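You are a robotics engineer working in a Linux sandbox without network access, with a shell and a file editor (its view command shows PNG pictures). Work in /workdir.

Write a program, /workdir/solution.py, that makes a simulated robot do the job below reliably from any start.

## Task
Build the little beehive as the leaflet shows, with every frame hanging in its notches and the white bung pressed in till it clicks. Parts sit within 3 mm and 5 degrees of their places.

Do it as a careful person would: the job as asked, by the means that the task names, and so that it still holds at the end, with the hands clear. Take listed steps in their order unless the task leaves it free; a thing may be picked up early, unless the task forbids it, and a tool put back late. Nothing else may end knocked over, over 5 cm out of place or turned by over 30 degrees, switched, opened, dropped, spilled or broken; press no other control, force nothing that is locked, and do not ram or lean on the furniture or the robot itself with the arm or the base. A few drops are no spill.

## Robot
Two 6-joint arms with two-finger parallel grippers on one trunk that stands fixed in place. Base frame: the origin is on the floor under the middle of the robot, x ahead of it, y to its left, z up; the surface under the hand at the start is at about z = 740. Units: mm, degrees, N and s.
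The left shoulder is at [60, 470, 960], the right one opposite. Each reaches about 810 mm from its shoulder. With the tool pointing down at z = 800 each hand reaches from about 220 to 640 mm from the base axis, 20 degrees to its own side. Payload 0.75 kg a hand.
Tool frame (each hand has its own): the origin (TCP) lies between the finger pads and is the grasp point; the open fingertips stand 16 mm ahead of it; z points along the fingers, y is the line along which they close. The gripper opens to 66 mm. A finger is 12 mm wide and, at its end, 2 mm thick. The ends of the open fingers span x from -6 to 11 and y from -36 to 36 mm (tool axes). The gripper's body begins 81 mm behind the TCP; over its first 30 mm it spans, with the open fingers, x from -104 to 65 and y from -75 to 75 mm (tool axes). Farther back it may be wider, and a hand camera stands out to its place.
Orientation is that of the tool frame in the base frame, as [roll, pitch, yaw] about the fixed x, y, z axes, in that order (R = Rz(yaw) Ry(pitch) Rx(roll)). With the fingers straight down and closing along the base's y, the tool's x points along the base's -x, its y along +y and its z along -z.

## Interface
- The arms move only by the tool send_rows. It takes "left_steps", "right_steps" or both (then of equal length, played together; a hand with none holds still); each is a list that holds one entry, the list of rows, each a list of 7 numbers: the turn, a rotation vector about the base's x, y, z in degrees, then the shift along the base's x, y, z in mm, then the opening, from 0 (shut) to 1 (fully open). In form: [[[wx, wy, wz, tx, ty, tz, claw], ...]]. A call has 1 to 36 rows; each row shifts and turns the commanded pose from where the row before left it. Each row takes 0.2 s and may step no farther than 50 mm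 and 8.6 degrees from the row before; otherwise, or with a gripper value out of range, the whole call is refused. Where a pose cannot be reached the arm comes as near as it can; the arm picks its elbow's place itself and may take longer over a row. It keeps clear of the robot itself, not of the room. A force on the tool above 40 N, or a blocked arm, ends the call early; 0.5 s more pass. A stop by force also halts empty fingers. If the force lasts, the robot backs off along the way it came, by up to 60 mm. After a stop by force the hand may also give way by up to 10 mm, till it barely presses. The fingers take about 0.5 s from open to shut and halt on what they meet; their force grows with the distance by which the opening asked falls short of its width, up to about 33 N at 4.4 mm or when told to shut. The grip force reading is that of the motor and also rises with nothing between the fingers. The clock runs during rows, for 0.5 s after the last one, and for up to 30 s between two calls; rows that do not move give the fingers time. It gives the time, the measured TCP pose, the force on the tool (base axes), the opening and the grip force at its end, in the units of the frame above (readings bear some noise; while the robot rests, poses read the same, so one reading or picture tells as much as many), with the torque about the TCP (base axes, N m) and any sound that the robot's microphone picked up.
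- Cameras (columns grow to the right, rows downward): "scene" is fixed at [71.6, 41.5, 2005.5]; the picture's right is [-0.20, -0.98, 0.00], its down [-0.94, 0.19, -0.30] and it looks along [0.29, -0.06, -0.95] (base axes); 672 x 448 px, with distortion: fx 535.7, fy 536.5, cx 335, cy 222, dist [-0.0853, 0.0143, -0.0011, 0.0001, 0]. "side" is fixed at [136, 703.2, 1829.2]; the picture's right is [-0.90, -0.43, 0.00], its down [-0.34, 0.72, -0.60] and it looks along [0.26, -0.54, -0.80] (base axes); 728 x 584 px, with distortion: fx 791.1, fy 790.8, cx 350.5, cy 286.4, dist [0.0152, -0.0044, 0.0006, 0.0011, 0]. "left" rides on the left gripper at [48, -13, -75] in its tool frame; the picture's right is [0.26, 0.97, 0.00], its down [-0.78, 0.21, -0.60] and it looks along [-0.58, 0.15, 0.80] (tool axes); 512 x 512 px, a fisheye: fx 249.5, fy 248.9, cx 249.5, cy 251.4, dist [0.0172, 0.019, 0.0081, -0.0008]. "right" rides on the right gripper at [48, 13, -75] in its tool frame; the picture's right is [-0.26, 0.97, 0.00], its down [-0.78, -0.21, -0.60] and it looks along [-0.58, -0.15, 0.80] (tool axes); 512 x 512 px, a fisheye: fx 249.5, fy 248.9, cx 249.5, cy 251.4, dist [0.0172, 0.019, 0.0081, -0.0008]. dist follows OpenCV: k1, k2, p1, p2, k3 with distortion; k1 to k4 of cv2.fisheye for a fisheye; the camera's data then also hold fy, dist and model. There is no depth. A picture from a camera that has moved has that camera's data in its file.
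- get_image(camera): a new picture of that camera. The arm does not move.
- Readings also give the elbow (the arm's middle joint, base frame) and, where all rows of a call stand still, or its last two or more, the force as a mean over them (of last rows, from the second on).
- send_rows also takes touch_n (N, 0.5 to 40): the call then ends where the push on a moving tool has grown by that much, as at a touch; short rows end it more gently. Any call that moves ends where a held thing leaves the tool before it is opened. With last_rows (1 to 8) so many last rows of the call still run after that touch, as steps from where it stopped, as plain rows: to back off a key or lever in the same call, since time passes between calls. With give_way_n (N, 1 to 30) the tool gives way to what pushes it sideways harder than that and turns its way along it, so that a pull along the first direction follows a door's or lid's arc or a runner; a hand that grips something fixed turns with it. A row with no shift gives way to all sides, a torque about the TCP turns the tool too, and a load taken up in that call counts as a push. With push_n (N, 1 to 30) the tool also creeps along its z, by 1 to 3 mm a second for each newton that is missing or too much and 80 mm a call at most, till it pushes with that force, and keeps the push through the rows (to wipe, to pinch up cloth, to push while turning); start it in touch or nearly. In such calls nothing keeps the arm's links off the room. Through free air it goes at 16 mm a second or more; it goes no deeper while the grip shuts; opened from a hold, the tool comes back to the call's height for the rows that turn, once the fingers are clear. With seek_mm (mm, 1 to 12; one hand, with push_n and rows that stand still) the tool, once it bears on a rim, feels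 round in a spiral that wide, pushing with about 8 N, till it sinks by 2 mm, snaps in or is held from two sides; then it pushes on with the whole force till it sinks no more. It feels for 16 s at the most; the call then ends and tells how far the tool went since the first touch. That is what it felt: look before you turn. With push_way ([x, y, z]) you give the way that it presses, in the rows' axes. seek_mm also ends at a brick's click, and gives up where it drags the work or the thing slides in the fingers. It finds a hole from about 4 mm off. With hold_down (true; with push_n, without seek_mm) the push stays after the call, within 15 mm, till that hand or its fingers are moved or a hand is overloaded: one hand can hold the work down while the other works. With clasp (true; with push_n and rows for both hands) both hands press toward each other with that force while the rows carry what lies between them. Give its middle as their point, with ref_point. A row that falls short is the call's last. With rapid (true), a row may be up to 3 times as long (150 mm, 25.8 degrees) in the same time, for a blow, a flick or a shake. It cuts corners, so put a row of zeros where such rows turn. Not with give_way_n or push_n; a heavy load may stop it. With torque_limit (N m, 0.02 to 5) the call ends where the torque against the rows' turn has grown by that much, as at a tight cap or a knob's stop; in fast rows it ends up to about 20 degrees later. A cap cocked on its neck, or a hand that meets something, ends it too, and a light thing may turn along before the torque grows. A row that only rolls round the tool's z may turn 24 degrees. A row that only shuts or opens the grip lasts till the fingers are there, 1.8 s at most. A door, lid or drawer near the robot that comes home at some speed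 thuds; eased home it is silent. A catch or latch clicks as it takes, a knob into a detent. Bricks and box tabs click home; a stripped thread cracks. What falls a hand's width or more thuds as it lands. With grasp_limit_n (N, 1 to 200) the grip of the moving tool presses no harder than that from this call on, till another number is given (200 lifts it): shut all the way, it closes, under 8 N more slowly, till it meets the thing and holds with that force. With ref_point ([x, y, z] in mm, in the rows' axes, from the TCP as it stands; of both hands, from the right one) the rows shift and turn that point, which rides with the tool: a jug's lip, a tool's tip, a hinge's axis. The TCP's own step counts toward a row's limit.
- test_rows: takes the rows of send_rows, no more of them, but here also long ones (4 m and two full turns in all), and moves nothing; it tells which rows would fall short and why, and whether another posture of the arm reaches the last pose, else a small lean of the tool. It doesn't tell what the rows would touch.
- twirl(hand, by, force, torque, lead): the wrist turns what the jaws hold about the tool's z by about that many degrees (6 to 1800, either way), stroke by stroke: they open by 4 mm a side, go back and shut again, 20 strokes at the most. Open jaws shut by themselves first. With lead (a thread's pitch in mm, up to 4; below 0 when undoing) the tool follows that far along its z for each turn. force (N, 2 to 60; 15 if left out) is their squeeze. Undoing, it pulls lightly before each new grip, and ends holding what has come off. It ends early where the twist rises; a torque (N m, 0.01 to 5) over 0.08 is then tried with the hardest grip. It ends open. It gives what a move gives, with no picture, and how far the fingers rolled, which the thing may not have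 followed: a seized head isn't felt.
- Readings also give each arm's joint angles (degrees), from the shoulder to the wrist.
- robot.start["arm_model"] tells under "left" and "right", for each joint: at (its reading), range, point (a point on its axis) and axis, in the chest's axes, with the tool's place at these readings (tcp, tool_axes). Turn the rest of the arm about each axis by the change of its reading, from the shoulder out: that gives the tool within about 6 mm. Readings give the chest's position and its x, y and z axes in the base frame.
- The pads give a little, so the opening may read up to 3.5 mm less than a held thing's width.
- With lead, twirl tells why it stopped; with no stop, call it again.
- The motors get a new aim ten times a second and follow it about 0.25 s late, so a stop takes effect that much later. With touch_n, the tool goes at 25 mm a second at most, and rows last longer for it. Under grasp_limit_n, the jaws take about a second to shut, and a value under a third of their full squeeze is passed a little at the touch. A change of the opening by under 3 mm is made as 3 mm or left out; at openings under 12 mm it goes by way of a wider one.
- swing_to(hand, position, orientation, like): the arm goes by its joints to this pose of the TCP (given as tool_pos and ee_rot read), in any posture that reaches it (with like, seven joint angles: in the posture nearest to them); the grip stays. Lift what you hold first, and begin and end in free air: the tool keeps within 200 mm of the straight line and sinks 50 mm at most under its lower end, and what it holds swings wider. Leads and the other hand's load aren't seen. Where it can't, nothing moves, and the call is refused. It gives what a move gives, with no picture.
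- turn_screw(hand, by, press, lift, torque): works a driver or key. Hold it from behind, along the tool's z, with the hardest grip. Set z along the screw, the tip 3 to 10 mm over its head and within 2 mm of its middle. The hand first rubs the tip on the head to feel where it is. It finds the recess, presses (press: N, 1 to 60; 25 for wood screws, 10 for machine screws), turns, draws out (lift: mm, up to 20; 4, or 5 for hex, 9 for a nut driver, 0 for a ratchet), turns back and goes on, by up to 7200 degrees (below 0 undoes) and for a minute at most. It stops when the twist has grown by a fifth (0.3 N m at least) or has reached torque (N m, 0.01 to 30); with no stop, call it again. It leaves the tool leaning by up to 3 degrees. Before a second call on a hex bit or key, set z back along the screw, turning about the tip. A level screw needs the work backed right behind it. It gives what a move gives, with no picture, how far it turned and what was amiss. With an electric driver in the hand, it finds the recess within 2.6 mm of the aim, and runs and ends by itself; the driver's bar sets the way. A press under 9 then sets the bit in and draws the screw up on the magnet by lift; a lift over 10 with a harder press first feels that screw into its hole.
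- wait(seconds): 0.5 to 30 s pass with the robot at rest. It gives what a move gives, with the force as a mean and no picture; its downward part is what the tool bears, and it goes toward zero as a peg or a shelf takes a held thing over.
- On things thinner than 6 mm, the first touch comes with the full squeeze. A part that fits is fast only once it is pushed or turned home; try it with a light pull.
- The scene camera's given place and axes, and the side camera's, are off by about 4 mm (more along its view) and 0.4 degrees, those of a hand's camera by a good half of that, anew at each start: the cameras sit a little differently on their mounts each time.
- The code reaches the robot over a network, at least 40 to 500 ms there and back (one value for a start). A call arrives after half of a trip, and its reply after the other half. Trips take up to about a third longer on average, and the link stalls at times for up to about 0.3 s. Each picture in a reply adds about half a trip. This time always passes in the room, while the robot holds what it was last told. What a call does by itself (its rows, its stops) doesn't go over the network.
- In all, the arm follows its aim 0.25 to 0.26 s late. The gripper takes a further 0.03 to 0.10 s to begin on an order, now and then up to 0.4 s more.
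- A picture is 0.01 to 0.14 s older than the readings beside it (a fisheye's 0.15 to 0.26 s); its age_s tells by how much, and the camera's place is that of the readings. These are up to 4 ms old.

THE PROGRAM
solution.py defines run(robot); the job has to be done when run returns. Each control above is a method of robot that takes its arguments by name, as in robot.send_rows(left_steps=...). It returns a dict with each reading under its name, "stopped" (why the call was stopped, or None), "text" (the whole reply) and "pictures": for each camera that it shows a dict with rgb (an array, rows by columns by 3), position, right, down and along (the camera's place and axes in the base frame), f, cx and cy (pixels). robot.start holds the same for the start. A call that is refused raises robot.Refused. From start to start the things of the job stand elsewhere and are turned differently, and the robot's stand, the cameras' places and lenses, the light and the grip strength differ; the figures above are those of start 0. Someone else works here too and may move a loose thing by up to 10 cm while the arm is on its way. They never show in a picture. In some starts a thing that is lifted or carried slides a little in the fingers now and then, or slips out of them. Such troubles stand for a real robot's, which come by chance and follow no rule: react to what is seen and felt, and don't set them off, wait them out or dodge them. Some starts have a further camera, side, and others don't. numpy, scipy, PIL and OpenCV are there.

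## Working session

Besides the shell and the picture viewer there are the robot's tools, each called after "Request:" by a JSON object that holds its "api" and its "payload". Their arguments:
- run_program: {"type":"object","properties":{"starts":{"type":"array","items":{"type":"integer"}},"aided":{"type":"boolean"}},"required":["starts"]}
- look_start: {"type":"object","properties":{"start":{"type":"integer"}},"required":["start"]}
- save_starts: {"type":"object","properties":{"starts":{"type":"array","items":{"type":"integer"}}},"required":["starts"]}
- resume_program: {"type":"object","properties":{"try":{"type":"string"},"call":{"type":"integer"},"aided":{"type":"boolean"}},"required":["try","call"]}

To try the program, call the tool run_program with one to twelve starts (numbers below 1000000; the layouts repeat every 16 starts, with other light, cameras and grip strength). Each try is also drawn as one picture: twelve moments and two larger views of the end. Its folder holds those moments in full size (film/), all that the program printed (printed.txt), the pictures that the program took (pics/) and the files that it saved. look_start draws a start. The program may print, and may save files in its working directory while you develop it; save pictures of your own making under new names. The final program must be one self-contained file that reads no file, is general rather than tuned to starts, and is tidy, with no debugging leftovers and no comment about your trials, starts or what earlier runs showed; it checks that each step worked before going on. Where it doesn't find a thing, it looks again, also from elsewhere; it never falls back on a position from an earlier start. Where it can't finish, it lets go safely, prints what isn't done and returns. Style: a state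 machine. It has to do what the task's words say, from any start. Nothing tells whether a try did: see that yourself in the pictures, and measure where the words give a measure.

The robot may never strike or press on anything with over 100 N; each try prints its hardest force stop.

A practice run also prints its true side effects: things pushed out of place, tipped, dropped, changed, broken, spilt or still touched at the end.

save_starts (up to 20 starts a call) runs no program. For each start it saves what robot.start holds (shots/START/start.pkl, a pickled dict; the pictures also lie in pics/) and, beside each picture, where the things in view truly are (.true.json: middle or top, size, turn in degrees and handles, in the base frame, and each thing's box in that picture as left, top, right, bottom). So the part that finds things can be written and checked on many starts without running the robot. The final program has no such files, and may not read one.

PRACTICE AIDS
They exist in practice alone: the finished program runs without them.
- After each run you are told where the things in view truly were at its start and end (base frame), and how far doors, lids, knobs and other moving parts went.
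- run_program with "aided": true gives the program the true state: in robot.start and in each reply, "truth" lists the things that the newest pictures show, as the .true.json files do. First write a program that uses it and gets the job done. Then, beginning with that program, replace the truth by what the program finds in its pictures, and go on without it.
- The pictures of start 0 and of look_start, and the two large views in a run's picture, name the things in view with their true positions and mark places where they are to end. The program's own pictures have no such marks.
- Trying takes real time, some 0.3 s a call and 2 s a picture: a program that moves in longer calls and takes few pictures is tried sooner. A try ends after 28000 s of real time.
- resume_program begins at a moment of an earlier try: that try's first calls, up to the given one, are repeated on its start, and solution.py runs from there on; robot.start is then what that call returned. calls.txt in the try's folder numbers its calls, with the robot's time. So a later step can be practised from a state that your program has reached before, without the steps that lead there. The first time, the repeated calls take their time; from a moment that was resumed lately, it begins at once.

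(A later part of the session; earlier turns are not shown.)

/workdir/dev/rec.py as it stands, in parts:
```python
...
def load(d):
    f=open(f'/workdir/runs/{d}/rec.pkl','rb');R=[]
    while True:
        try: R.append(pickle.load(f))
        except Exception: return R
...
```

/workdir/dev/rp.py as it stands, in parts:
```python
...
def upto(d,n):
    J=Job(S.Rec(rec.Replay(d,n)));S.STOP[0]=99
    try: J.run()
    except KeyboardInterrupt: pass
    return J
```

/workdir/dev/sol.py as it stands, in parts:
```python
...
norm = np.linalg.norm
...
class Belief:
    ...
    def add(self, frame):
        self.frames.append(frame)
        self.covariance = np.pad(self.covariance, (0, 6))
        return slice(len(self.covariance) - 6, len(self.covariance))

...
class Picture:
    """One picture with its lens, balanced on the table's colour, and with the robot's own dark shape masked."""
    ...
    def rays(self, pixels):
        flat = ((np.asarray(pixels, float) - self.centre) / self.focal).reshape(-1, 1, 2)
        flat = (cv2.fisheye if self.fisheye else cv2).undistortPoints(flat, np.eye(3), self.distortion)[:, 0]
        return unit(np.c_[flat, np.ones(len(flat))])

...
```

```bash
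cd /workdir && ls runs; cat dev/ed.py dev/v.py dev/rec.py dev/rp.py dev/r2.py; grep -v look runs/010_start13/log.txt | sed 's/  */ /g' | cut -c1-150 | head -70
```

```text
002_start1
004_start3
005_start3
006_start3
006_start9
007_start13
007_start15
007_start39
007_start4
008_start4
009_start13
009_start4
009_start6
009_start9
010_start13
010_start4
import glob
def sub(a,b):
    fs=[f for f in glob.glob('/workdir/src/*.py')+['/workdir/dev/tail.py'] if a in open(f).read()]
    assert len(fs)==1,(a,fs);s=open(fs[0]).read();assert s.count(a)==1,(a,s.count(a));open(fs[0],'w').write(s.replace(a,b))
def cut(a,b,new):
    fs=[f for f in glob.glob('/workdir/src/*.py')+['/workdir/dev/tail.py'] if a in open(f).read()]
    assert len(fs)==1,(a,fs);s=open(fs[0]).read();assert s.count(a)==1,(a,s.count(a));i=s.index(a);j=s.index(b,i+1) if b else len(s);open(fs[0],'w').write(s[:i]+new+s[j:])
import cv2,numpy as np,sys
# v.py run n1 n2 ... [crop=x0,y0,x1,y1] [w=width]
d=sys.argv[1];o=dict(a.split('=') for a in sys.argv[2:] if '=' in a);ns=[int(a) for a in sys.argv[2:] if '=' not in a]
A=[cv2.imread(f'/workdir/runs/{d}/ov{n:04d}.jpg') for n in ns]
x0,y0,x1,y1=map(int,o.get('crop','100,0,900,640').split(','));w=int(o.get('w',800));c=int(o.get('cols',2))
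A=[cv2.resize(a[y0:y1,x0:x1] if a.shape[0]==a.shape[1] else a,(w,w*(y1-y0)//(x1-x0)),interpolation=cv2.INTER_AREA if w<x1-x0 else cv2.INTER_CUBIC) for a in A]
c=min(c,len(A));A+=[A[0]*0]*(-len(A)%c)
cv2.imwrite('/workdir/dev/a.png',np.vstack([np.hstack(A[i:i+c]) for i in range(0,len(A),c)]))
import pickle
def load(d):
    f=open(f'/workdir/runs/{d}/rec.pkl','rb');R=[]
    while True:
        try: R.append(pickle.load(f))
        except Exception: return R
class Replay:
    class Refused(Exception): pass
    def __init__(s,d,stop=1e9): s.R=load(d);s.start=s.R[0][2];s.i=0;s.stop=stop
    def __getattr__(s,name):
        def call(**kw):
            s.i+=1
            if s.i>s.stop or s.i>=len(s.R): raise KeyboardInterrupt
            assert s.R[s.i][0]==name,(s.i,name,s.R[s.i][0])
            if isinstance(s.R[s.i][2],str): raise s.Refused(s.R[s.i][2])
            return s.R[s.i][2]
        return call
import sys,os;sys.path[:0]=['/workdir','/workdir/dev'];os.makedirs('/tmp/rp',exist_ok=True);os.chdir('/tmp/rp')
import solution as S,rec,cv2,numpy as np
from solution import *
def upto(d,n):
    J=Job(S.Rec(rec.Replay(d,n)));S.STOP[0]=99
    try: J.run()
    except KeyboardInterrupt: pass
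    return J
import sys;sys.path[:0]=['/workdir','/workdir/dev']
import rec,numpy as np
from sol import *
np.set_printoptions(suppress=True,precision=2,linewidth=200,floatmode='fixed',sign=' ')
def joints(d):
    C={};out=[];Q={}
    for n,(name,kw,r) in enumerate(rec.load(d)):
        if isinstance(r,str): continue
        if name=='swing_to': C[kw['hand']]=pose(kw['position'],Rotation.from_euler('xyz',kw['orientation'],degrees=True).as_rotvec(degrees=True))
        if name=='send_rows':
            s='left' if 'left_steps' in kw else 'right';S=inverse(pose(SHOULDER[s]));O=[joints_for(S@C[s])]
            for row in kw[s+'_steps'][0]:
                p=C[s][:3,3]+row[3:6];C[s]=pose(turn=row[:3])@C[s];C[s][:3,3]=p;O.append(joints_for(S@C[s]))
            T=S@pose(r[s+'_tool_pos'],Rotation.from_euler('xyz',r[s+'_ee_rot'],degrees=True).as_rotvec(degrees=True))
            q=joints_for(T);out.append(dict(n=n,s=s,O=np.array(O),q=q,q0=Q.get(s,q),t=r['time'],F=r[s+'_contact_force'],w=r[s+'_gripper_width'],stop=r['stopped']));Q[s]=q
        if name=='get_image' and kw['camera'] in SHOULDER and out:
            s=kw['camera'];q=joints_for(inverse(pose(SHOULDER[s]))@Picture.given_pose(r['pictures'][s])@inverse(CAMERA_MOUNT[s]))
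            if out[-1]['s']==s: out[-1]['later']=q
    return out
if __name__=='__main__':
    for e in joints(sys.argv[1]):
        if int(sys.argv[2])<=e['n']<=int(sys.argv[3]): print(e['n'],len(e['O'])-1,'do',(e['O'][-1]-e['O'][0])[:5],'dq',(e['q']-e['q0'])[:5],'lead',(e['O'][-1]-e['q'])[:5],'creep' if 'later' in e else '',(e['later']-e['q'])[:3] if 'later' in e else '')
0 t0 == survey None 
3 t5 BADFIND crown board [1.26, 1.08, 1.07, 1.05, 1.0, 1.0] [ -9.4 2.2 0.0 0.0 0.0 179.3]
17 t54 == choose None 
18 t54 plan 5 [479.0 -8.6 -87.2] sid->(449,71,-95)
18 t54 == slide_hive side wall 
37 t98 == choose side wall 
38 t98 plan 3 [449.7 70.8 -94.7] 
38 t98 == take side wall left grip [-7.5 0.0 88.6] tilt 40 lean 0 slide 30.0 cost 0.5
52 t120 == carry side wall 
57 t131 == insert side wall 
62 t135 steer z140 miss [ 0.7 -0.4 -1.6 -0.3 -0.1 0.1] hand [-1.0 0.9 0.9] Fz -3.5 T-B [ 0.0 0.2 -0.4] tilt 4
67 t139 steer z140 miss [-0.9 -0.0 -0.1 -0.1 0.4 0.0] hand [-0.4 1.1 1.3] Fz -1.3 T-B [ 0.3 -0.1 0.1] tilt 4
70 t141 steer z140 miss [-0.7 0.0 0.4 -0.0 0.2 -0.0] hand [-0.6 0.8 1.1] Fz -0.3 T-B [ 0.3 -0.1 -0.3] tilt 4
75 t145 steer z125 miss [ 1.2 0.2 1.3 0.0 -0.9 0.0] hand [-1.3 0.5 0.3] Fz -1.9 T-B [-0.6 -0.2 -0.8] tilt 4
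78 t147 steer z125 miss [-1.7 0.1 -1.1 0.2 0.3 0.0] hand [-1.6 0.2 0.1] Fz -1.7 T-B [ 0.2 -0.0 -1.3] tilt 3
83 t151 steer z125 miss [-2.1 -0.1 -2.3 0.1 0.6 -0.0] hand [-1.6 -0.1 0.0] Fz -4.9 T-B [ 0.2 0.0 -2.1] tilt 2
88 t155 steer z125 miss [-3.5 0.4 -3.6 -0.0 1.4 -0.1] hand [-1.3 0.2 0.2] Fz -5.3 T-B [-0.2 0.4 -1.7] tilt 2
93 t160 steer z140 miss [-0.6 -0.3 -1.8 0.0 0.6 -0.1] hand [-1.1 1.0 0.9] Fz -2.4 T-B [-0.3 0.3 -0.2] tilt 3
96 t162 steer z125 miss [ 0.7 0.2 0.9 0.1 -0.6 0.0] hand [-1.4 0.4 0.4] Fz 3.1 T-B [-0.3 -0.2 -1.4] tilt 4
99 t164 steer z125 miss [-1.1 0.3 -1.3 -0.1 0.3 0.1] hand [-1.5 0.0 0.1] Fz -2.6 T-B [-0.5 0.5 -1.1] tilt 3
104 t168 steer z125 miss [-2.5 0.2 -1.4 -0.0 0.5 0.1] hand [-1.7 -0.3 -0.2] Fz 2.1 T-B [-0.4 0.5 -1.9] tilt 2
109 t172 steer z125 miss [-1.7 0.9 -1.9 0.2 0.7 0.1] hand [-1.4 -0.3 -0.0] Fz -0.7 T-B [-0.3 0.1 -1.5] tilt 2
114 t176 steer z123 miss [-0.4 0.8 -0.9 0.0 0.7 0.0] hand [-1.5 -0.2 -0.0] Fz -0.9 T-B [-0.5 -0.0 -2.1] tilt 2
119 t180 steer z114 miss [-0.5 -0.4 -2.5 0.1 0.5 -0.3] hand [-1.6 -0.3 -0.2] Fz -6.4 T-B [ 0.7 0.0 -1.5] tilt 1
124 t184 steer z114 miss [-0.9 -0.4 -1.6 0.1 1.0 -0.3] hand [-1.4 -0.0 0.0] Fz -3.6 T-B [-0.4 -0.1 -1.3] tilt 1
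129 t188 steer z114 miss [-0.7 0.1 -1.5 0.1 0.6 0.0] hand [-1.6 -0.1 -0.1] Fz -6.6 T-B [ 0.8 -0.6 -1.5] tilt 1
134 t193 steer z90 miss [ 0.6 0.0 -0.8 0.1 -0.0 -0.3] hand [-1.5 -0.1 -0.6] Fz -1.1 T-B [ 0.1 -0.3 -1.2] tilt 1
139 t198 steer z45 miss [ 0.7 0.3 -1.4 0.1 -0.0 -0.2] hand [-1.5 -0.1 -1.1] Fz -3.5 T-B [ 0.0 0.4 -1.6] tilt 1
142 t200 steer z30 miss [-0.3 0.2 -1.0 0.1 0.4 -0.1] hand [-1.4 -0.0 -0.9] Fz 2.6 T-B [-0.3 -0.6 -1.0] tilt 1
142 t200 == release side wall 
145 t205 == check side wall 
148 t206 CHECK side wall [ 0.4 0.2 0.8 0.2 -0.7 -0.3] T-B [-0.0 -0.5 -0.8] tilt 0
148 t206 == choose side wall 
149 t206 plan 3 [449.4 72.5 -93.6] 
149 t206 == take side wall left grip [ 0.6 0.0 85.2] tilt 10 lean 0 slide 0.0 cost 0.0
162 t227 == carry side wall 
166 t238 == insert side wall 
170 t243 steer z140 miss [-0.1 -0.9 -2.4 -0.2 0.1 0.2] hand [0.7 2.1 0.1] Fz 0.3 T-B [ 0.4 0.0 -0.5] tilt 3
174 t247 steer z140 miss [ 0.1 -0.7 -1.2 -0.1 0.1 0.2] hand [0.6 2.2 0.1] Fz -4.2 T-B [ 0.3 -0.1 -0.7] tilt 3
178 t251 steer z140 miss [ 0.1 -0.7 -1.2 -0.1 0.1 0.2] hand [0.6 2.2 0.1] Fz -5.2 T-B [ 0.4 -0.1 -0.8] tilt 3
182 t255 steer z140 miss [ 0.0 -0.7 -1.2 -0.1 0.0 0.1] hand [0.6 2.2 0.1] Fz -5.1 T-B [ 0.4 -0.2 -0.7] tilt 3
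186 t259 steer z125 miss [ 0.4 0.1 1.1 0.2 -0.2 0.0] hand [0.5 2.2 0.1] Fz 2.2 T-B [ 0.4 -0.7 -0.5] tilt 3
190 t262 steer z123 miss [ 0.4 0.2 -0.6 -0.0 0.1 0.0] hand [0.6 2.2 0.3] Fz -1.8 T-B [ 0.0 -0.1 -0.4] tilt 3
192 t264 steer z114 miss [-0.0 -0.3 -0.4 0.1 -0.2 -0.1] hand [0.6 2.2 0.1] Fz -2.6 T-B [ 0.5 -0.5 -0.5] tilt 2
196 t268 steer z90 miss [ 1.5 0.7 2.2 0.1 -0.6 0.0] hand [0.6 2.2 0.1] Fz 0.4 T-B [ 0.4 -0.3 -0.2] tilt 0
198 t270 steer z90 miss [-0.7 -0.2 -1.4 -0.0 0.3 0.0] hand [0.6 2.2 0.1] Fz -1.6 T-B [ 0.9 -0.5 -0.6] tilt 0
202 t275 steer z45 miss [-0.9 -0.1 0.2 0.2 0.1 -0.0] hand [0.6 2.2 0.1] Fz 1.8 T-B [ 1.3 -0.4 -0.2] tilt 0
206 t278 steer z45 miss [-0.9 -0.1 0.1 0.2 0.1 -0.0] hand [0.5 2.2 0.0] Fz 1.6 T-B [ 0.3 -0.5 -0.1] tilt 0
210 t282 steer z45 miss [-0.9 -0.1 -0.0 0.2 0.1 -0.0] hand [0.6 2.2 0.0] Fz 1.0 T-B [ 0.3 -0.5 0.0] tilt 0
214 t286 steer z45 miss [-0.9 -0.1 -0.2 0.2 0.1 -0.0] hand [0.5 2.3 0.0] Fz 0.8 T-B [ 0.2 -0.5 0.2] tilt 0
218 t291 steer z-0 miss [-0.9 -0.3 0.3 0.1 0.2 -0.1] hand [ 0.5 2.2 -0.0] Fz 1.9 T-B [ 1.2 -0.3 0.7] tilt 0
222 t294 steer z-0 miss [-0.7 -0.3 0.2 0.1 0.0 -0.1] hand [ 0.5 2.2 -0.2] Fz 2.2 T-B [ 1.1 -0.3 -0.2] tilt 0
222 t294 == release side wall 
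225 t299 == check side wall 
227 t300 CHECK side wall [-0.1 -0.3 -0.3 -0.0 -0.2 -0.0] T-B [ 0.7 -0.5 0.3] tilt 0
227 t300 == choose side wall 
228 t300 plan 3 [449.2 72.3 -93.7] 
228 t300 == take end wall left grip [-8.1 0.0 97.6] tilt 60 lean 0 slide 30.0 cost 1.1
242 t324 == carry end wall 
247 t336 == insert end wall 
252 t340 steer z140 miss [ 0.5 -1.1 -1.9 -0.3 0.0 -0.1] hand [-1.4 -0.6 0.1] Fz -5.4 T-B [ 1.2 1.0 -0.9] tilt 5
255 t342 steer z140 miss [ 0.0 -0.2 -0.7 0.0 0.2 0.0] hand [-1.4 -0.6 -0.0] Fz -3.0 T-B [ 0.6 0.9 -1.1] tilt 5
260 t346 steer z125 miss [-0.1 -0.3 0.4 0.1 0.1 -0.1] hand [-1.6 -0.8 0.3] Fz 2.2 T-B [ 0.7 1.7 -1.8] tilt 5
264 t349 steer z123 miss [-0.1 0.2 -0.5 0.3 0.2 -0.0] hand [-1.4 -0.6 0.1] Fz -2.4 T-B [ 0.6 0.8 -1.3] tilt 5
268 t352 steer z114 miss [-0.4 0.2 0.3 0.1 0.1 -0.0] hand [-1.6 -0.6 0.1] Fz -3.1 T-B [ 0.3 1.5 -1.2] tilt 3
273 t357 steer z90 miss [ 1.0 -0.5 -2.8 -0.1 -0.5 -0.1] hand [-1.5 -0.1 0.7] Fz -5.8 T-B [ 0.7 1.4 -1.2] tilt 0
278 t361 steer z90 miss [ 1.5 0.1 -1.4 0.1 -0.7 -0.1] hand [-1.9 0.0 1.2] Fz -5.6 T-B [ 1.3 0.8 -1.6] tilt 0
283 t365 steer z90 miss [ 1.2 -3.2 -3.5 -2.0 -0.1 -0.0] hand [0.8 0.8 1.1] Fz -3.7 T-B [1.6 2.0 1.5] tilt 0
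288 t370 steer z90 miss [ 0.9 -3.0 -3.2 -0.9 -0.3 0.0] hand [0.8 0.8 1.2] Fz -4.0 T-B [1.4 0.2 1.2] tilt 1
293 t375 steer z140 miss [ 0.3 0.2 2.3 0.2 0.2 -0.0] hand [0.2 0.1 1.3] Fz -3.7 T-B [ 2.3 0.3 -0.1] tilt 6
```

View /workdir/start0/pics/000_side.png

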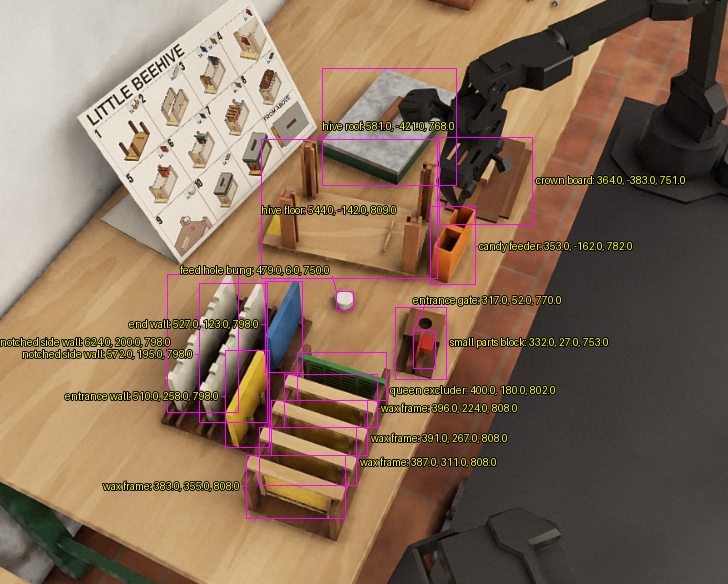

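```bash
cd /workdir && export OMP_NUM_THREADS=1 OPENBLAS_NUM_THREADS=1; python3 - <<'E'
import json,glob
names=set()
for f in glob.glob('shots/*/pics/*.true.json'):
    d=json.load(open(f))
    for t in (d if isinstance(d,list) else d.get('things',d)): names.add(t['name'])
print(names)
E
ls shots/4 shots/4/pics; ls runs/010_start4 | head -30; cat dev/d1.py; cat dev/sim.py
```

```text
{'feed hole bung', 'entrance gate', 'end wall', 'notched side wall', 'crown board', 'frame cradle', 'hive floor', 'entrance wall', 'wax frame', 'hive roof', 'folded green t-shirt', 'queen excluder', 'candy feeder', 'small parts block'}
shots/4:
pics
start.pkl

shots/4/pics:
000_left.json
000_left.png
000_left.true.json
000_right.json
000_right.png
000_right.true.json
000_scene.json
000_scene.png
000_scene.true.json
000_side.json
000_side.png
000_side.true.json
calls.txt
film
film.png
log.txt
ov0003.jpg
ov0004.jpg
ov0006.jpg
ov0008.jpg
ov0010.jpg
ov0012.jpg
ov0014.jpg
ov0015.jpg
ov0018.jpg
ov0024.jpg
ov0028.jpg
ov0030.jpg
ov0034.jpg
ov0035.jpg
ov0037.jpg
ov0041.jpg
ov0044.jpg
ov0048.jpg
ov0050.jpg
ov0052.jpg
ov0054.jpg
pics
printed.txt
rec.pkl
solution.py
from sol import *
import pickle,sys,time,multiprocessing as mp,glob
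import fit0
KIND={'side':'side wall','end':'end wall','entrance':'entrance wall','crown':'crown board'}
HOMES={'rack':[('side wall',at(0,0,8)),('side wall',at(0,52,8)),('end wall',at(68,-52,8)),('entrance wall',at(-68,-52,8))],'cradle':[('frame',at(x,0,110.5)) for x in (44,0,-44,-88)]+[('excluder',at(88,0,110.5))],'block':[('gate',at(-27.5,0,4))]}
def job(a):
    s,cam=a;rng=np.random.default_rng(0);t0=time.time()
    f=glob.glob(f'../runs/007_start{s}/snap00?_{cam}.pkl')
    shot=pickle.load(open(f[0] if f else f'../shots/{s}/start.pkl','rb'))['pictures'][cam];B=Belief();pic=Picture(shot,Camera(B,None,Picture.given_pose(shot),(3,3,5,.3,.3,.3)));F=Finder(pic,rng)
    W={KIND.get(k,k):T for k,T in fit0.world(fit0.truth(s%16))};out=f'{s:2d} {pic.camera.tint.round(2)}';bodies=[]
    for k in ('leaflet','roof','rack','cradle','crown board','feeder','floor','block','bung'):
        rest=at(z=TABLE_Z)@(at(z=2)@turned(y=-60) if k=='leaflet' else np.eye(4))
        r=F.find([(shape_of(k),rest)]+[(shape_of(c),rest@T) for c,T in HOMES.get(k,[])])
        b=Body(B,k,None,r[0][1]@rest,(4,4,.2,.1,.1,3));g=[b]+[Body(B,c,b,T,(.5,.5,.2,.5,.2,.3)) for c,T in HOMES.get(k,[])];F.leave_out(g);bodies+=g
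        out+=f' |{k[:3]} {r[0][0]:.1f}'
        if k in W:
            dy=wrap(yaw_of(b.pose)-yaw_of(W[k]));dy=0 if k=='bung' else wrap(2*dy)/2 if k in('roof','feeder') else dy
            d=norm((b.pose-W[k])[:2,3])
            if d>22 or abs(dy)>6: out+=f' BAD {d:.0f},{dy:.0f}'
    Sighting(pic,bodies).match_bodies(rng)
    E=Edges.of(pic,bodies);im=cv2.resize(shot['rgb'][:,:,::-1],None,fx=2,fy=2,interpolation=cv2.INTER_CUBIC)
    for p in (E.pixel+.5)*2: im[int(p[1]),int(p[0])]=(255,0,255)
    c=E.pixel.mean(0)*2
    return out+f' {time.time()-t0:.0f}s',cv2.getRectSubPix(im,(760,620),tuple(c)),[b.match and round(float(b.match),1) for b in bodies]
R=mp.Pool(2).map(job,[(int(s),sys.argv[1]) for s in sys.argv[2:]])
for r in R: print(r[0])
print(R[0][2])
cv2.imwrite('a.png',np.vstack([np.hstack([R[0][1],R[1][1]]),np.hstack([R[2][1],R[3][1]])]))
"""kinematic dry run of the whole job: sim.py layouts..."""
import sys,os,pickle,time,multiprocessing as mp,traceback
sys.path[:0]=['/workdir','/workdir/dev'];os.makedirs('/tmp/sim',exist_ok=True);os.chdir('/workdir/dev')
import fit0
os.chdir('/tmp/sim')
import solution as S
from solution import *
os.chdir('/workdir/dev')
KIND={'side':'side wall','end':'end wall','entrance':'entrance wall','crown':'crown board'}
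def seg(a,b,n=8): return np.linspace(a,b,n)
class Fake:
    class Refused(Exception): pass
    def __init__(s,n): s.start=pickle.load(open(f'../shots/{n%32}/start.pkl','rb'));s.r={k:v for k,v in s.start.items() if k!='pictures'};s.r['stopped']=None;s.r['text']='';s.C={};s.q={};s.n=0;s.t=0;s.truth=None;s.hits={}
    def out(s,h):
        T=pose(SHOULDER[h])@links(s.q[h])[-1];s.r[h+'_tool_pos']=T[:3,3];s.r[h+'_ee_rot']=Rotation.from_matrix(T[:3,:3]).as_euler('xyz',degrees=True);s.n+=1;return dict(s.r)
    def swing_to(s,hand,position,orientation,like):
        s.C[hand]=pose(position,Rotation.from_euler('xyz',orientation,degrees=True).as_rotvec(degrees=True));s.q[hand]=joints_for(inverse(pose(SHOULDER[hand]))@s.C[hand]);return s.out(hand)
    def send_rows(s,**kw):
        h='left' if 'left_steps' in kw else 'right';J=s.J;arm=[a for a in J.arms if a.side==h][0];rows=kw[h+'_steps'][0]
        B=J.besides(arm.tool);o=J.other(arm);OL=[pose(SHOULDER[o.side])@L for L in links(s.q[o.side])]
        for row in rows:
            p=s.C[h][:3,3]+row[3:6];s.C[h]=pose(turn=row[:3])@s.C[h];s.C[h][:3,3]=p;s.t+=.2
            od=joints_for(inverse(pose(SHOULDER[h]))@s.C[h]);dn,up=arm.leads(s.q[h])-arm.learnt-arm.drift;s.q[h]=np.clip(s.q[h],od-up,od-dn)
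            L=[pose(SHOULDER[h])@L for L in links(s.q[h])];P=apply(L[-1],hand_skin(round(max(arm.opening,arm.width))))
            hit=lambda k,c:s.hits.__setitem__(k,min(s.hits.get(k,99),round(c)))
            if clearance(P,placed(B),0)<-1:
                for b in B:
                    c=clearance(P,placed([b]),0)
                    if c<-1: hit(f'{s.state}:{J.part and J.part.kind}:hand-{b.kind}',c)
            d=norm(np.vstack([seg(L[2][:3,3],L[3][:3,3]),seg(L[3][:3,3],L[5][:3,3])[:5]])[:,None]-np.vstack([seg(OL[2][:3,3],OL[3][:3,3]),seg(OL[3][:3,3],OL[5][:3,3])[:5]]),axis=2).min()
            if d<130: hit(f'{s.state}:arms',d-130)
            c=clearance(P,[(shape_of('hand'),OL[-1])],15)
            if c<15: hit(f'{s.state}:{J.part and J.part.kind}:hands',c)
        w=rows[-1][6]*66;s.r[h+'_gripper_width']=w if w>0 else s.held;s.t+=.7
        s.r['text']='click' if s.state=='press' else ''
        return s.out(h)
class Dry(Job):
    def picture(s,name): s.robot.pics+=1
    def match(s,p):
        for b in s.bodies: b.shown,b.match=100,.9
    def look(s,arm): s.robot.pics+=1;s.match(0)
    def find(s,p,roots,within=0): s.match(0);return roots
    def shut_on(s,arm,body,grip): s.robot.held=grip.width-.5;Job.shut_on(s,arm,body,grip)
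    def press(s): s.robot.held=0;return Job.press(s)
def job(n):
    t0=time.process_time();R=Fake(n);R.pics=0;S.REC[0]=R;S.LOG=open(f'/tmp/sim/{n}.txt','w');S.NTR[0]=0;J=R.J=Dry(R);out=[]
    for a in J.arms: a.camera.checked=True
    W=[(KIND.get(k,k),T) for k,T in fit0.world(fit0.truth(n%32))]
    for b in J.bodies:
        b.found=True
        if b.kind=='leaflet': b.local=at(max(apply(T,shape_of(k).corners)[:,0].max() for k,T in W if abs(T[1,3])<300)+30,0)@rest_pose('leaflet')
        elif not b.parent: b.local=[T for k,T in W if k==b.kind][0]
    rng=np.random.default_rng(n)
    if n>=32:
        for i in range(1000):
            b=J.body(rng.choice(MOVE));T=at(*rng.uniform(-100,100,2)*.8)@b.pose@at(yaw=rng.uniform(-25,25));known=cv2.convexHull(np.vstack([outline(*t) for t in placed(J.besides())]))[:,0]
            if norm((T-b.pose)[:2,3])>50 and TableMap(placed(J.besides(b)),known).room(np.array([[*apply(T,b.shape.bounds.mean(0))[:2],yaw_of(T)]]),np.ptp(b.shape.bounds,axis=0)[:2]/2)[0]>12: out.append(f'[{b.kind} {(T-b.pose)[:2,3]}]');b.local=T;break
    def st(J,state):
        R.state=k=state.__name__;dev_state(J,state)
        if k=='take': out.append('%s%s%.0f%s%s'%(J.part.kind[:3],J.way.arm.side[0].upper(),np.degrees(np.arccos(-J.way.grip.tool[2,2])),'/%d'%J.way.lean if J.way.lean else '','v%d'%J.way.slide if J.way.slide else ''))
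        if k in('set_aside','draw_near'): out.append(k.upper())
        if k=='slide_hive': out.append('(%.0f,%.0f,%.0f)'%tuple(J.routes[0][-1]-J.routes[0][0]))
    def tr(J,t): out.append(f'<{R.state}: {t}>');dev_trouble(J,t)
    S.dev_state=st;S.dev_trouble=tr;S.print=lambda *a,**k:print(*a,**k) if k else 0
    try: J.run()
    except RuntimeError: pass
    except Exception: out.append(traceback.format_exc()[-900:])
    return f"{n}: {len(J.fitted)} done t{R.t:.0f} calls{R.n} pics{R.pics} cpu{time.process_time()-t0:.0f} "+' '.join(out)+(f'\n     HITS {R.hits}' if R.hits else '')
MOVE=os.environ.get('MOVE','floor,feeder,bung,crown board,roof').split(',')
if __name__=='__main__':
    for r in mp.Pool(2).imap(job,[int(a) for a in sys.argv[1:]]): print(r,flush=True)
```

```bash
cd /workdir && export OMP_NUM_THREADS=1 OPENBLAS_NUM_THREADS=1; head -16 runs/010_start4/log.txt | cut -c1-200; python3 - <<'E'
import cv2,numpy as np
a=cv2.imread('/workdir/runs/010_start4/ov0003.jpg');b=cv2.imread('/workdir/runs/010_start4/ov0004.jpg')
print(a.shape,b.shape)
cv2.imwrite('/workdir/dev/a.png',np.hstack([a[0:640,300:1060],b[0:640,100:900]]))
E
```

```text
0 t0 == survey None 
3 t5 BADFIND crown board [1.07, 1.04, 0.95, 0.92, 0.9, 0.88] [-250.1 -131.0    0.0    0.0    0.0    8.2]
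3 t5   look scene roo.6 rac.7 sid.7 sid.9 end.7 ent.6 cra.9 fra1.0 fra1.0 fra.6 fra.6 exc.9 cro1.0 fee.7 flo.8 blo.9 gat.7 bun.9
4 t5   look side lea.2 roo.8 rac.7 sid.9 sid.9 end.8 ent.2 cra.8 fra.9 fra.9 fra.9 cro.9 fee.7 flo.7 blo.9 gat.6 bun1.0
6 t18   look left lea.3 roo.5 rac.7 sid.8 sid.9 end.5 ent.7 cra.5 fra.7 fra.8 fra.8 exc.3 cro.9 fee.5 flo.7 gat.0
8 t23   look left lea.1 roo.4 rac.9 sid.9 sid.9 end1.0 cro.8 fee.6 flo.7 bun.8
10 t31   look left lea.1 roo.4 rac.7 sid.5 end.8 cra.8 fra.5 fra.6 fra.7 fra.5 exc.6 flo.8 blo.9 gat.6
12 t38   look right lea.1 roo.8 rac.7 sid.6 fee.9 flo.8
14 t47   look right lea.1 roo.8 rac.5 sid.8 end.6 exc.6 cro.9 fee.7 flo.6
14 t47 == choose None 
15 t47   look scene lea.1 roo.6 rac.7 sid.7 sid.9 end.7 ent.6 cra.9 fra1.0 fra1.0 fra.6 fra.7 exc.9 cro.9 fee.8 flo.8 blo1.0 gat.8 bun1.0
15 t47 plan 7 [457.2 -59.9 -95.6] sid->(417,10,-96) sid->(417,20,-111)
15 t47 == slide_hive side wall 
18 t74   look left lea.5 roo.8 rac.8 end.6 cro1.0 fee.5 flo.9 blo.8 gat.7 bun1.0
24 t82   look left lea.7 roo.8 rac.8 cro1.0 fee.6 flo.8 blo.9 gat.5 bun.8
28 t88   look left lea1.0 roo.8 rac.8 end.5 cro1.0 fee.5 flo.8 blo.8 gat.9 bun.8
(896, 1344, 3) (1168, 1456, 3)
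```

View /workdir/dev/a.png

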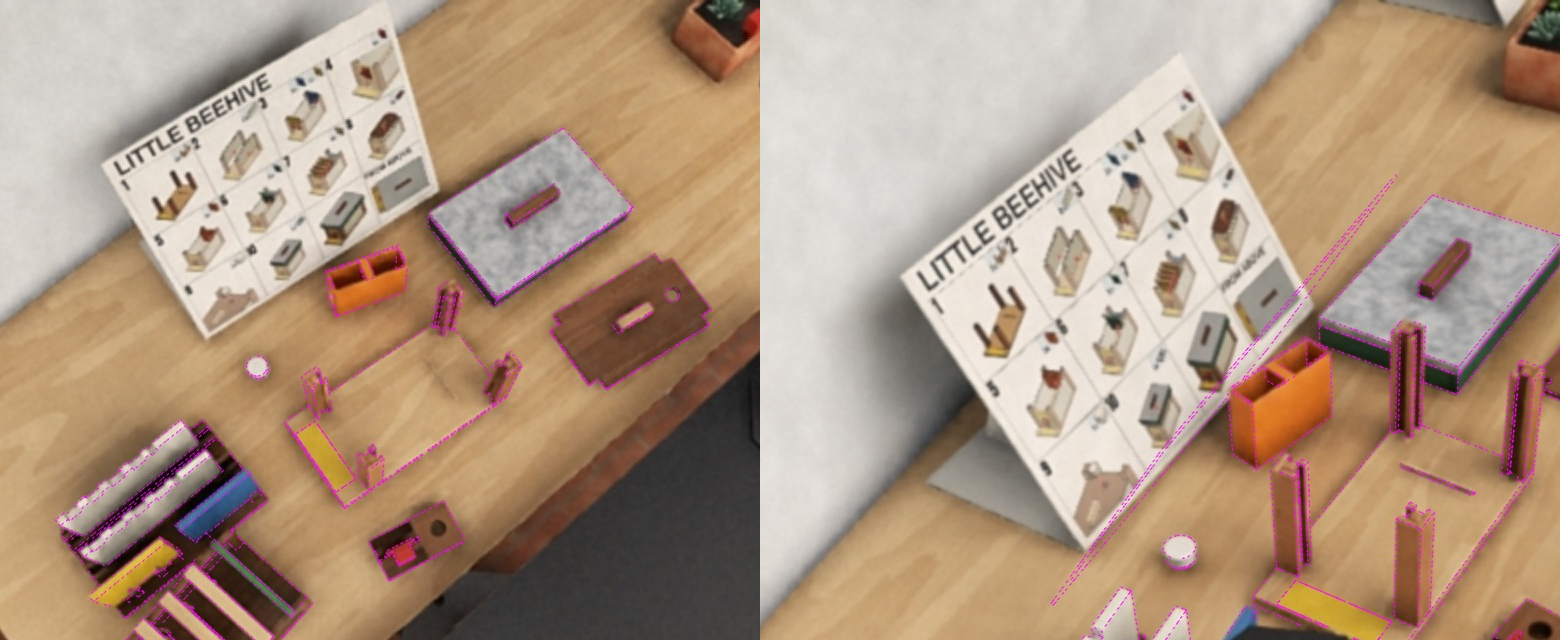

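```bash
cd /workdir/dev && export OMP_NUM_THREADS=1 OPENBLAS_NUM_THREADS=1; cat > l1.py <<'E'
from rp import *
J=upto('010_start4',4)
R=rec.load('010_start4')
P={n:Picture(R[i][2]['pictures'][n],J.cameras[n]) for n,i in (('scene',3),('side',4))}
px={'scene':[(402,161),(686,-1),(739,191),(507,339)],'side':[(241,275),(519,52),(653,305),(424,551)]}
C=[]
for k in range(4):
    A=np.zeros((3,3));b=np.zeros(3)
    for n in P:
        T=P[n].camera.pose;d=T[:3,:3]@P[n].rays([(np.array(px[n][k])-.5)/2])[0];M=np.eye(3)-np.outer(d,d);A+=M;b+=M@T[:3,3]
    C.append(np.linalg.solve(A,b))
C=np.array(C);print(C,norm(C-np.roll(C,1,0),axis=1))
im=np.exp(P['scene'].logs)-25
print(im[100,230],im[60,330],im[30,200],im[20,100])
im=np.exp(P['side'].logs)-25
print(im[160,140],im[60,240],im[30,100],im[20,100])
E
python3 l1.py; python3 - <<'E'
import cv2,numpy as np
A=[cv2.resize(cv2.imread(f'/workdir/shots/{s}/pics/000_scene.png'),(400,267),interpolation=cv2.INTER_AREA) for s in range(16)]
cv2.imwrite('/workdir/dev/a.png',np.vstack([np.hstack(A[i:i+4]) for i in range(0,16,4)]))
E
```

```text
[[ 869.9   61.7 1001.6]
 [ 827.0 -352.8 1005.3]
 [ 677.2 -336.5  748.6]
 [ 717.2   78.2  741.6]] [302.0 416.7 297.6 416.7]
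[229.2 217.8 202.6] [233.8 225.3 214.7] [212.8 209.5 204.7] [212.6 208.9 202.4]
[231.1 222.4 211.5] [233.9 224.9 214.3] [221.0 219.3 213.9] [218.3 216.0 210.7]
```

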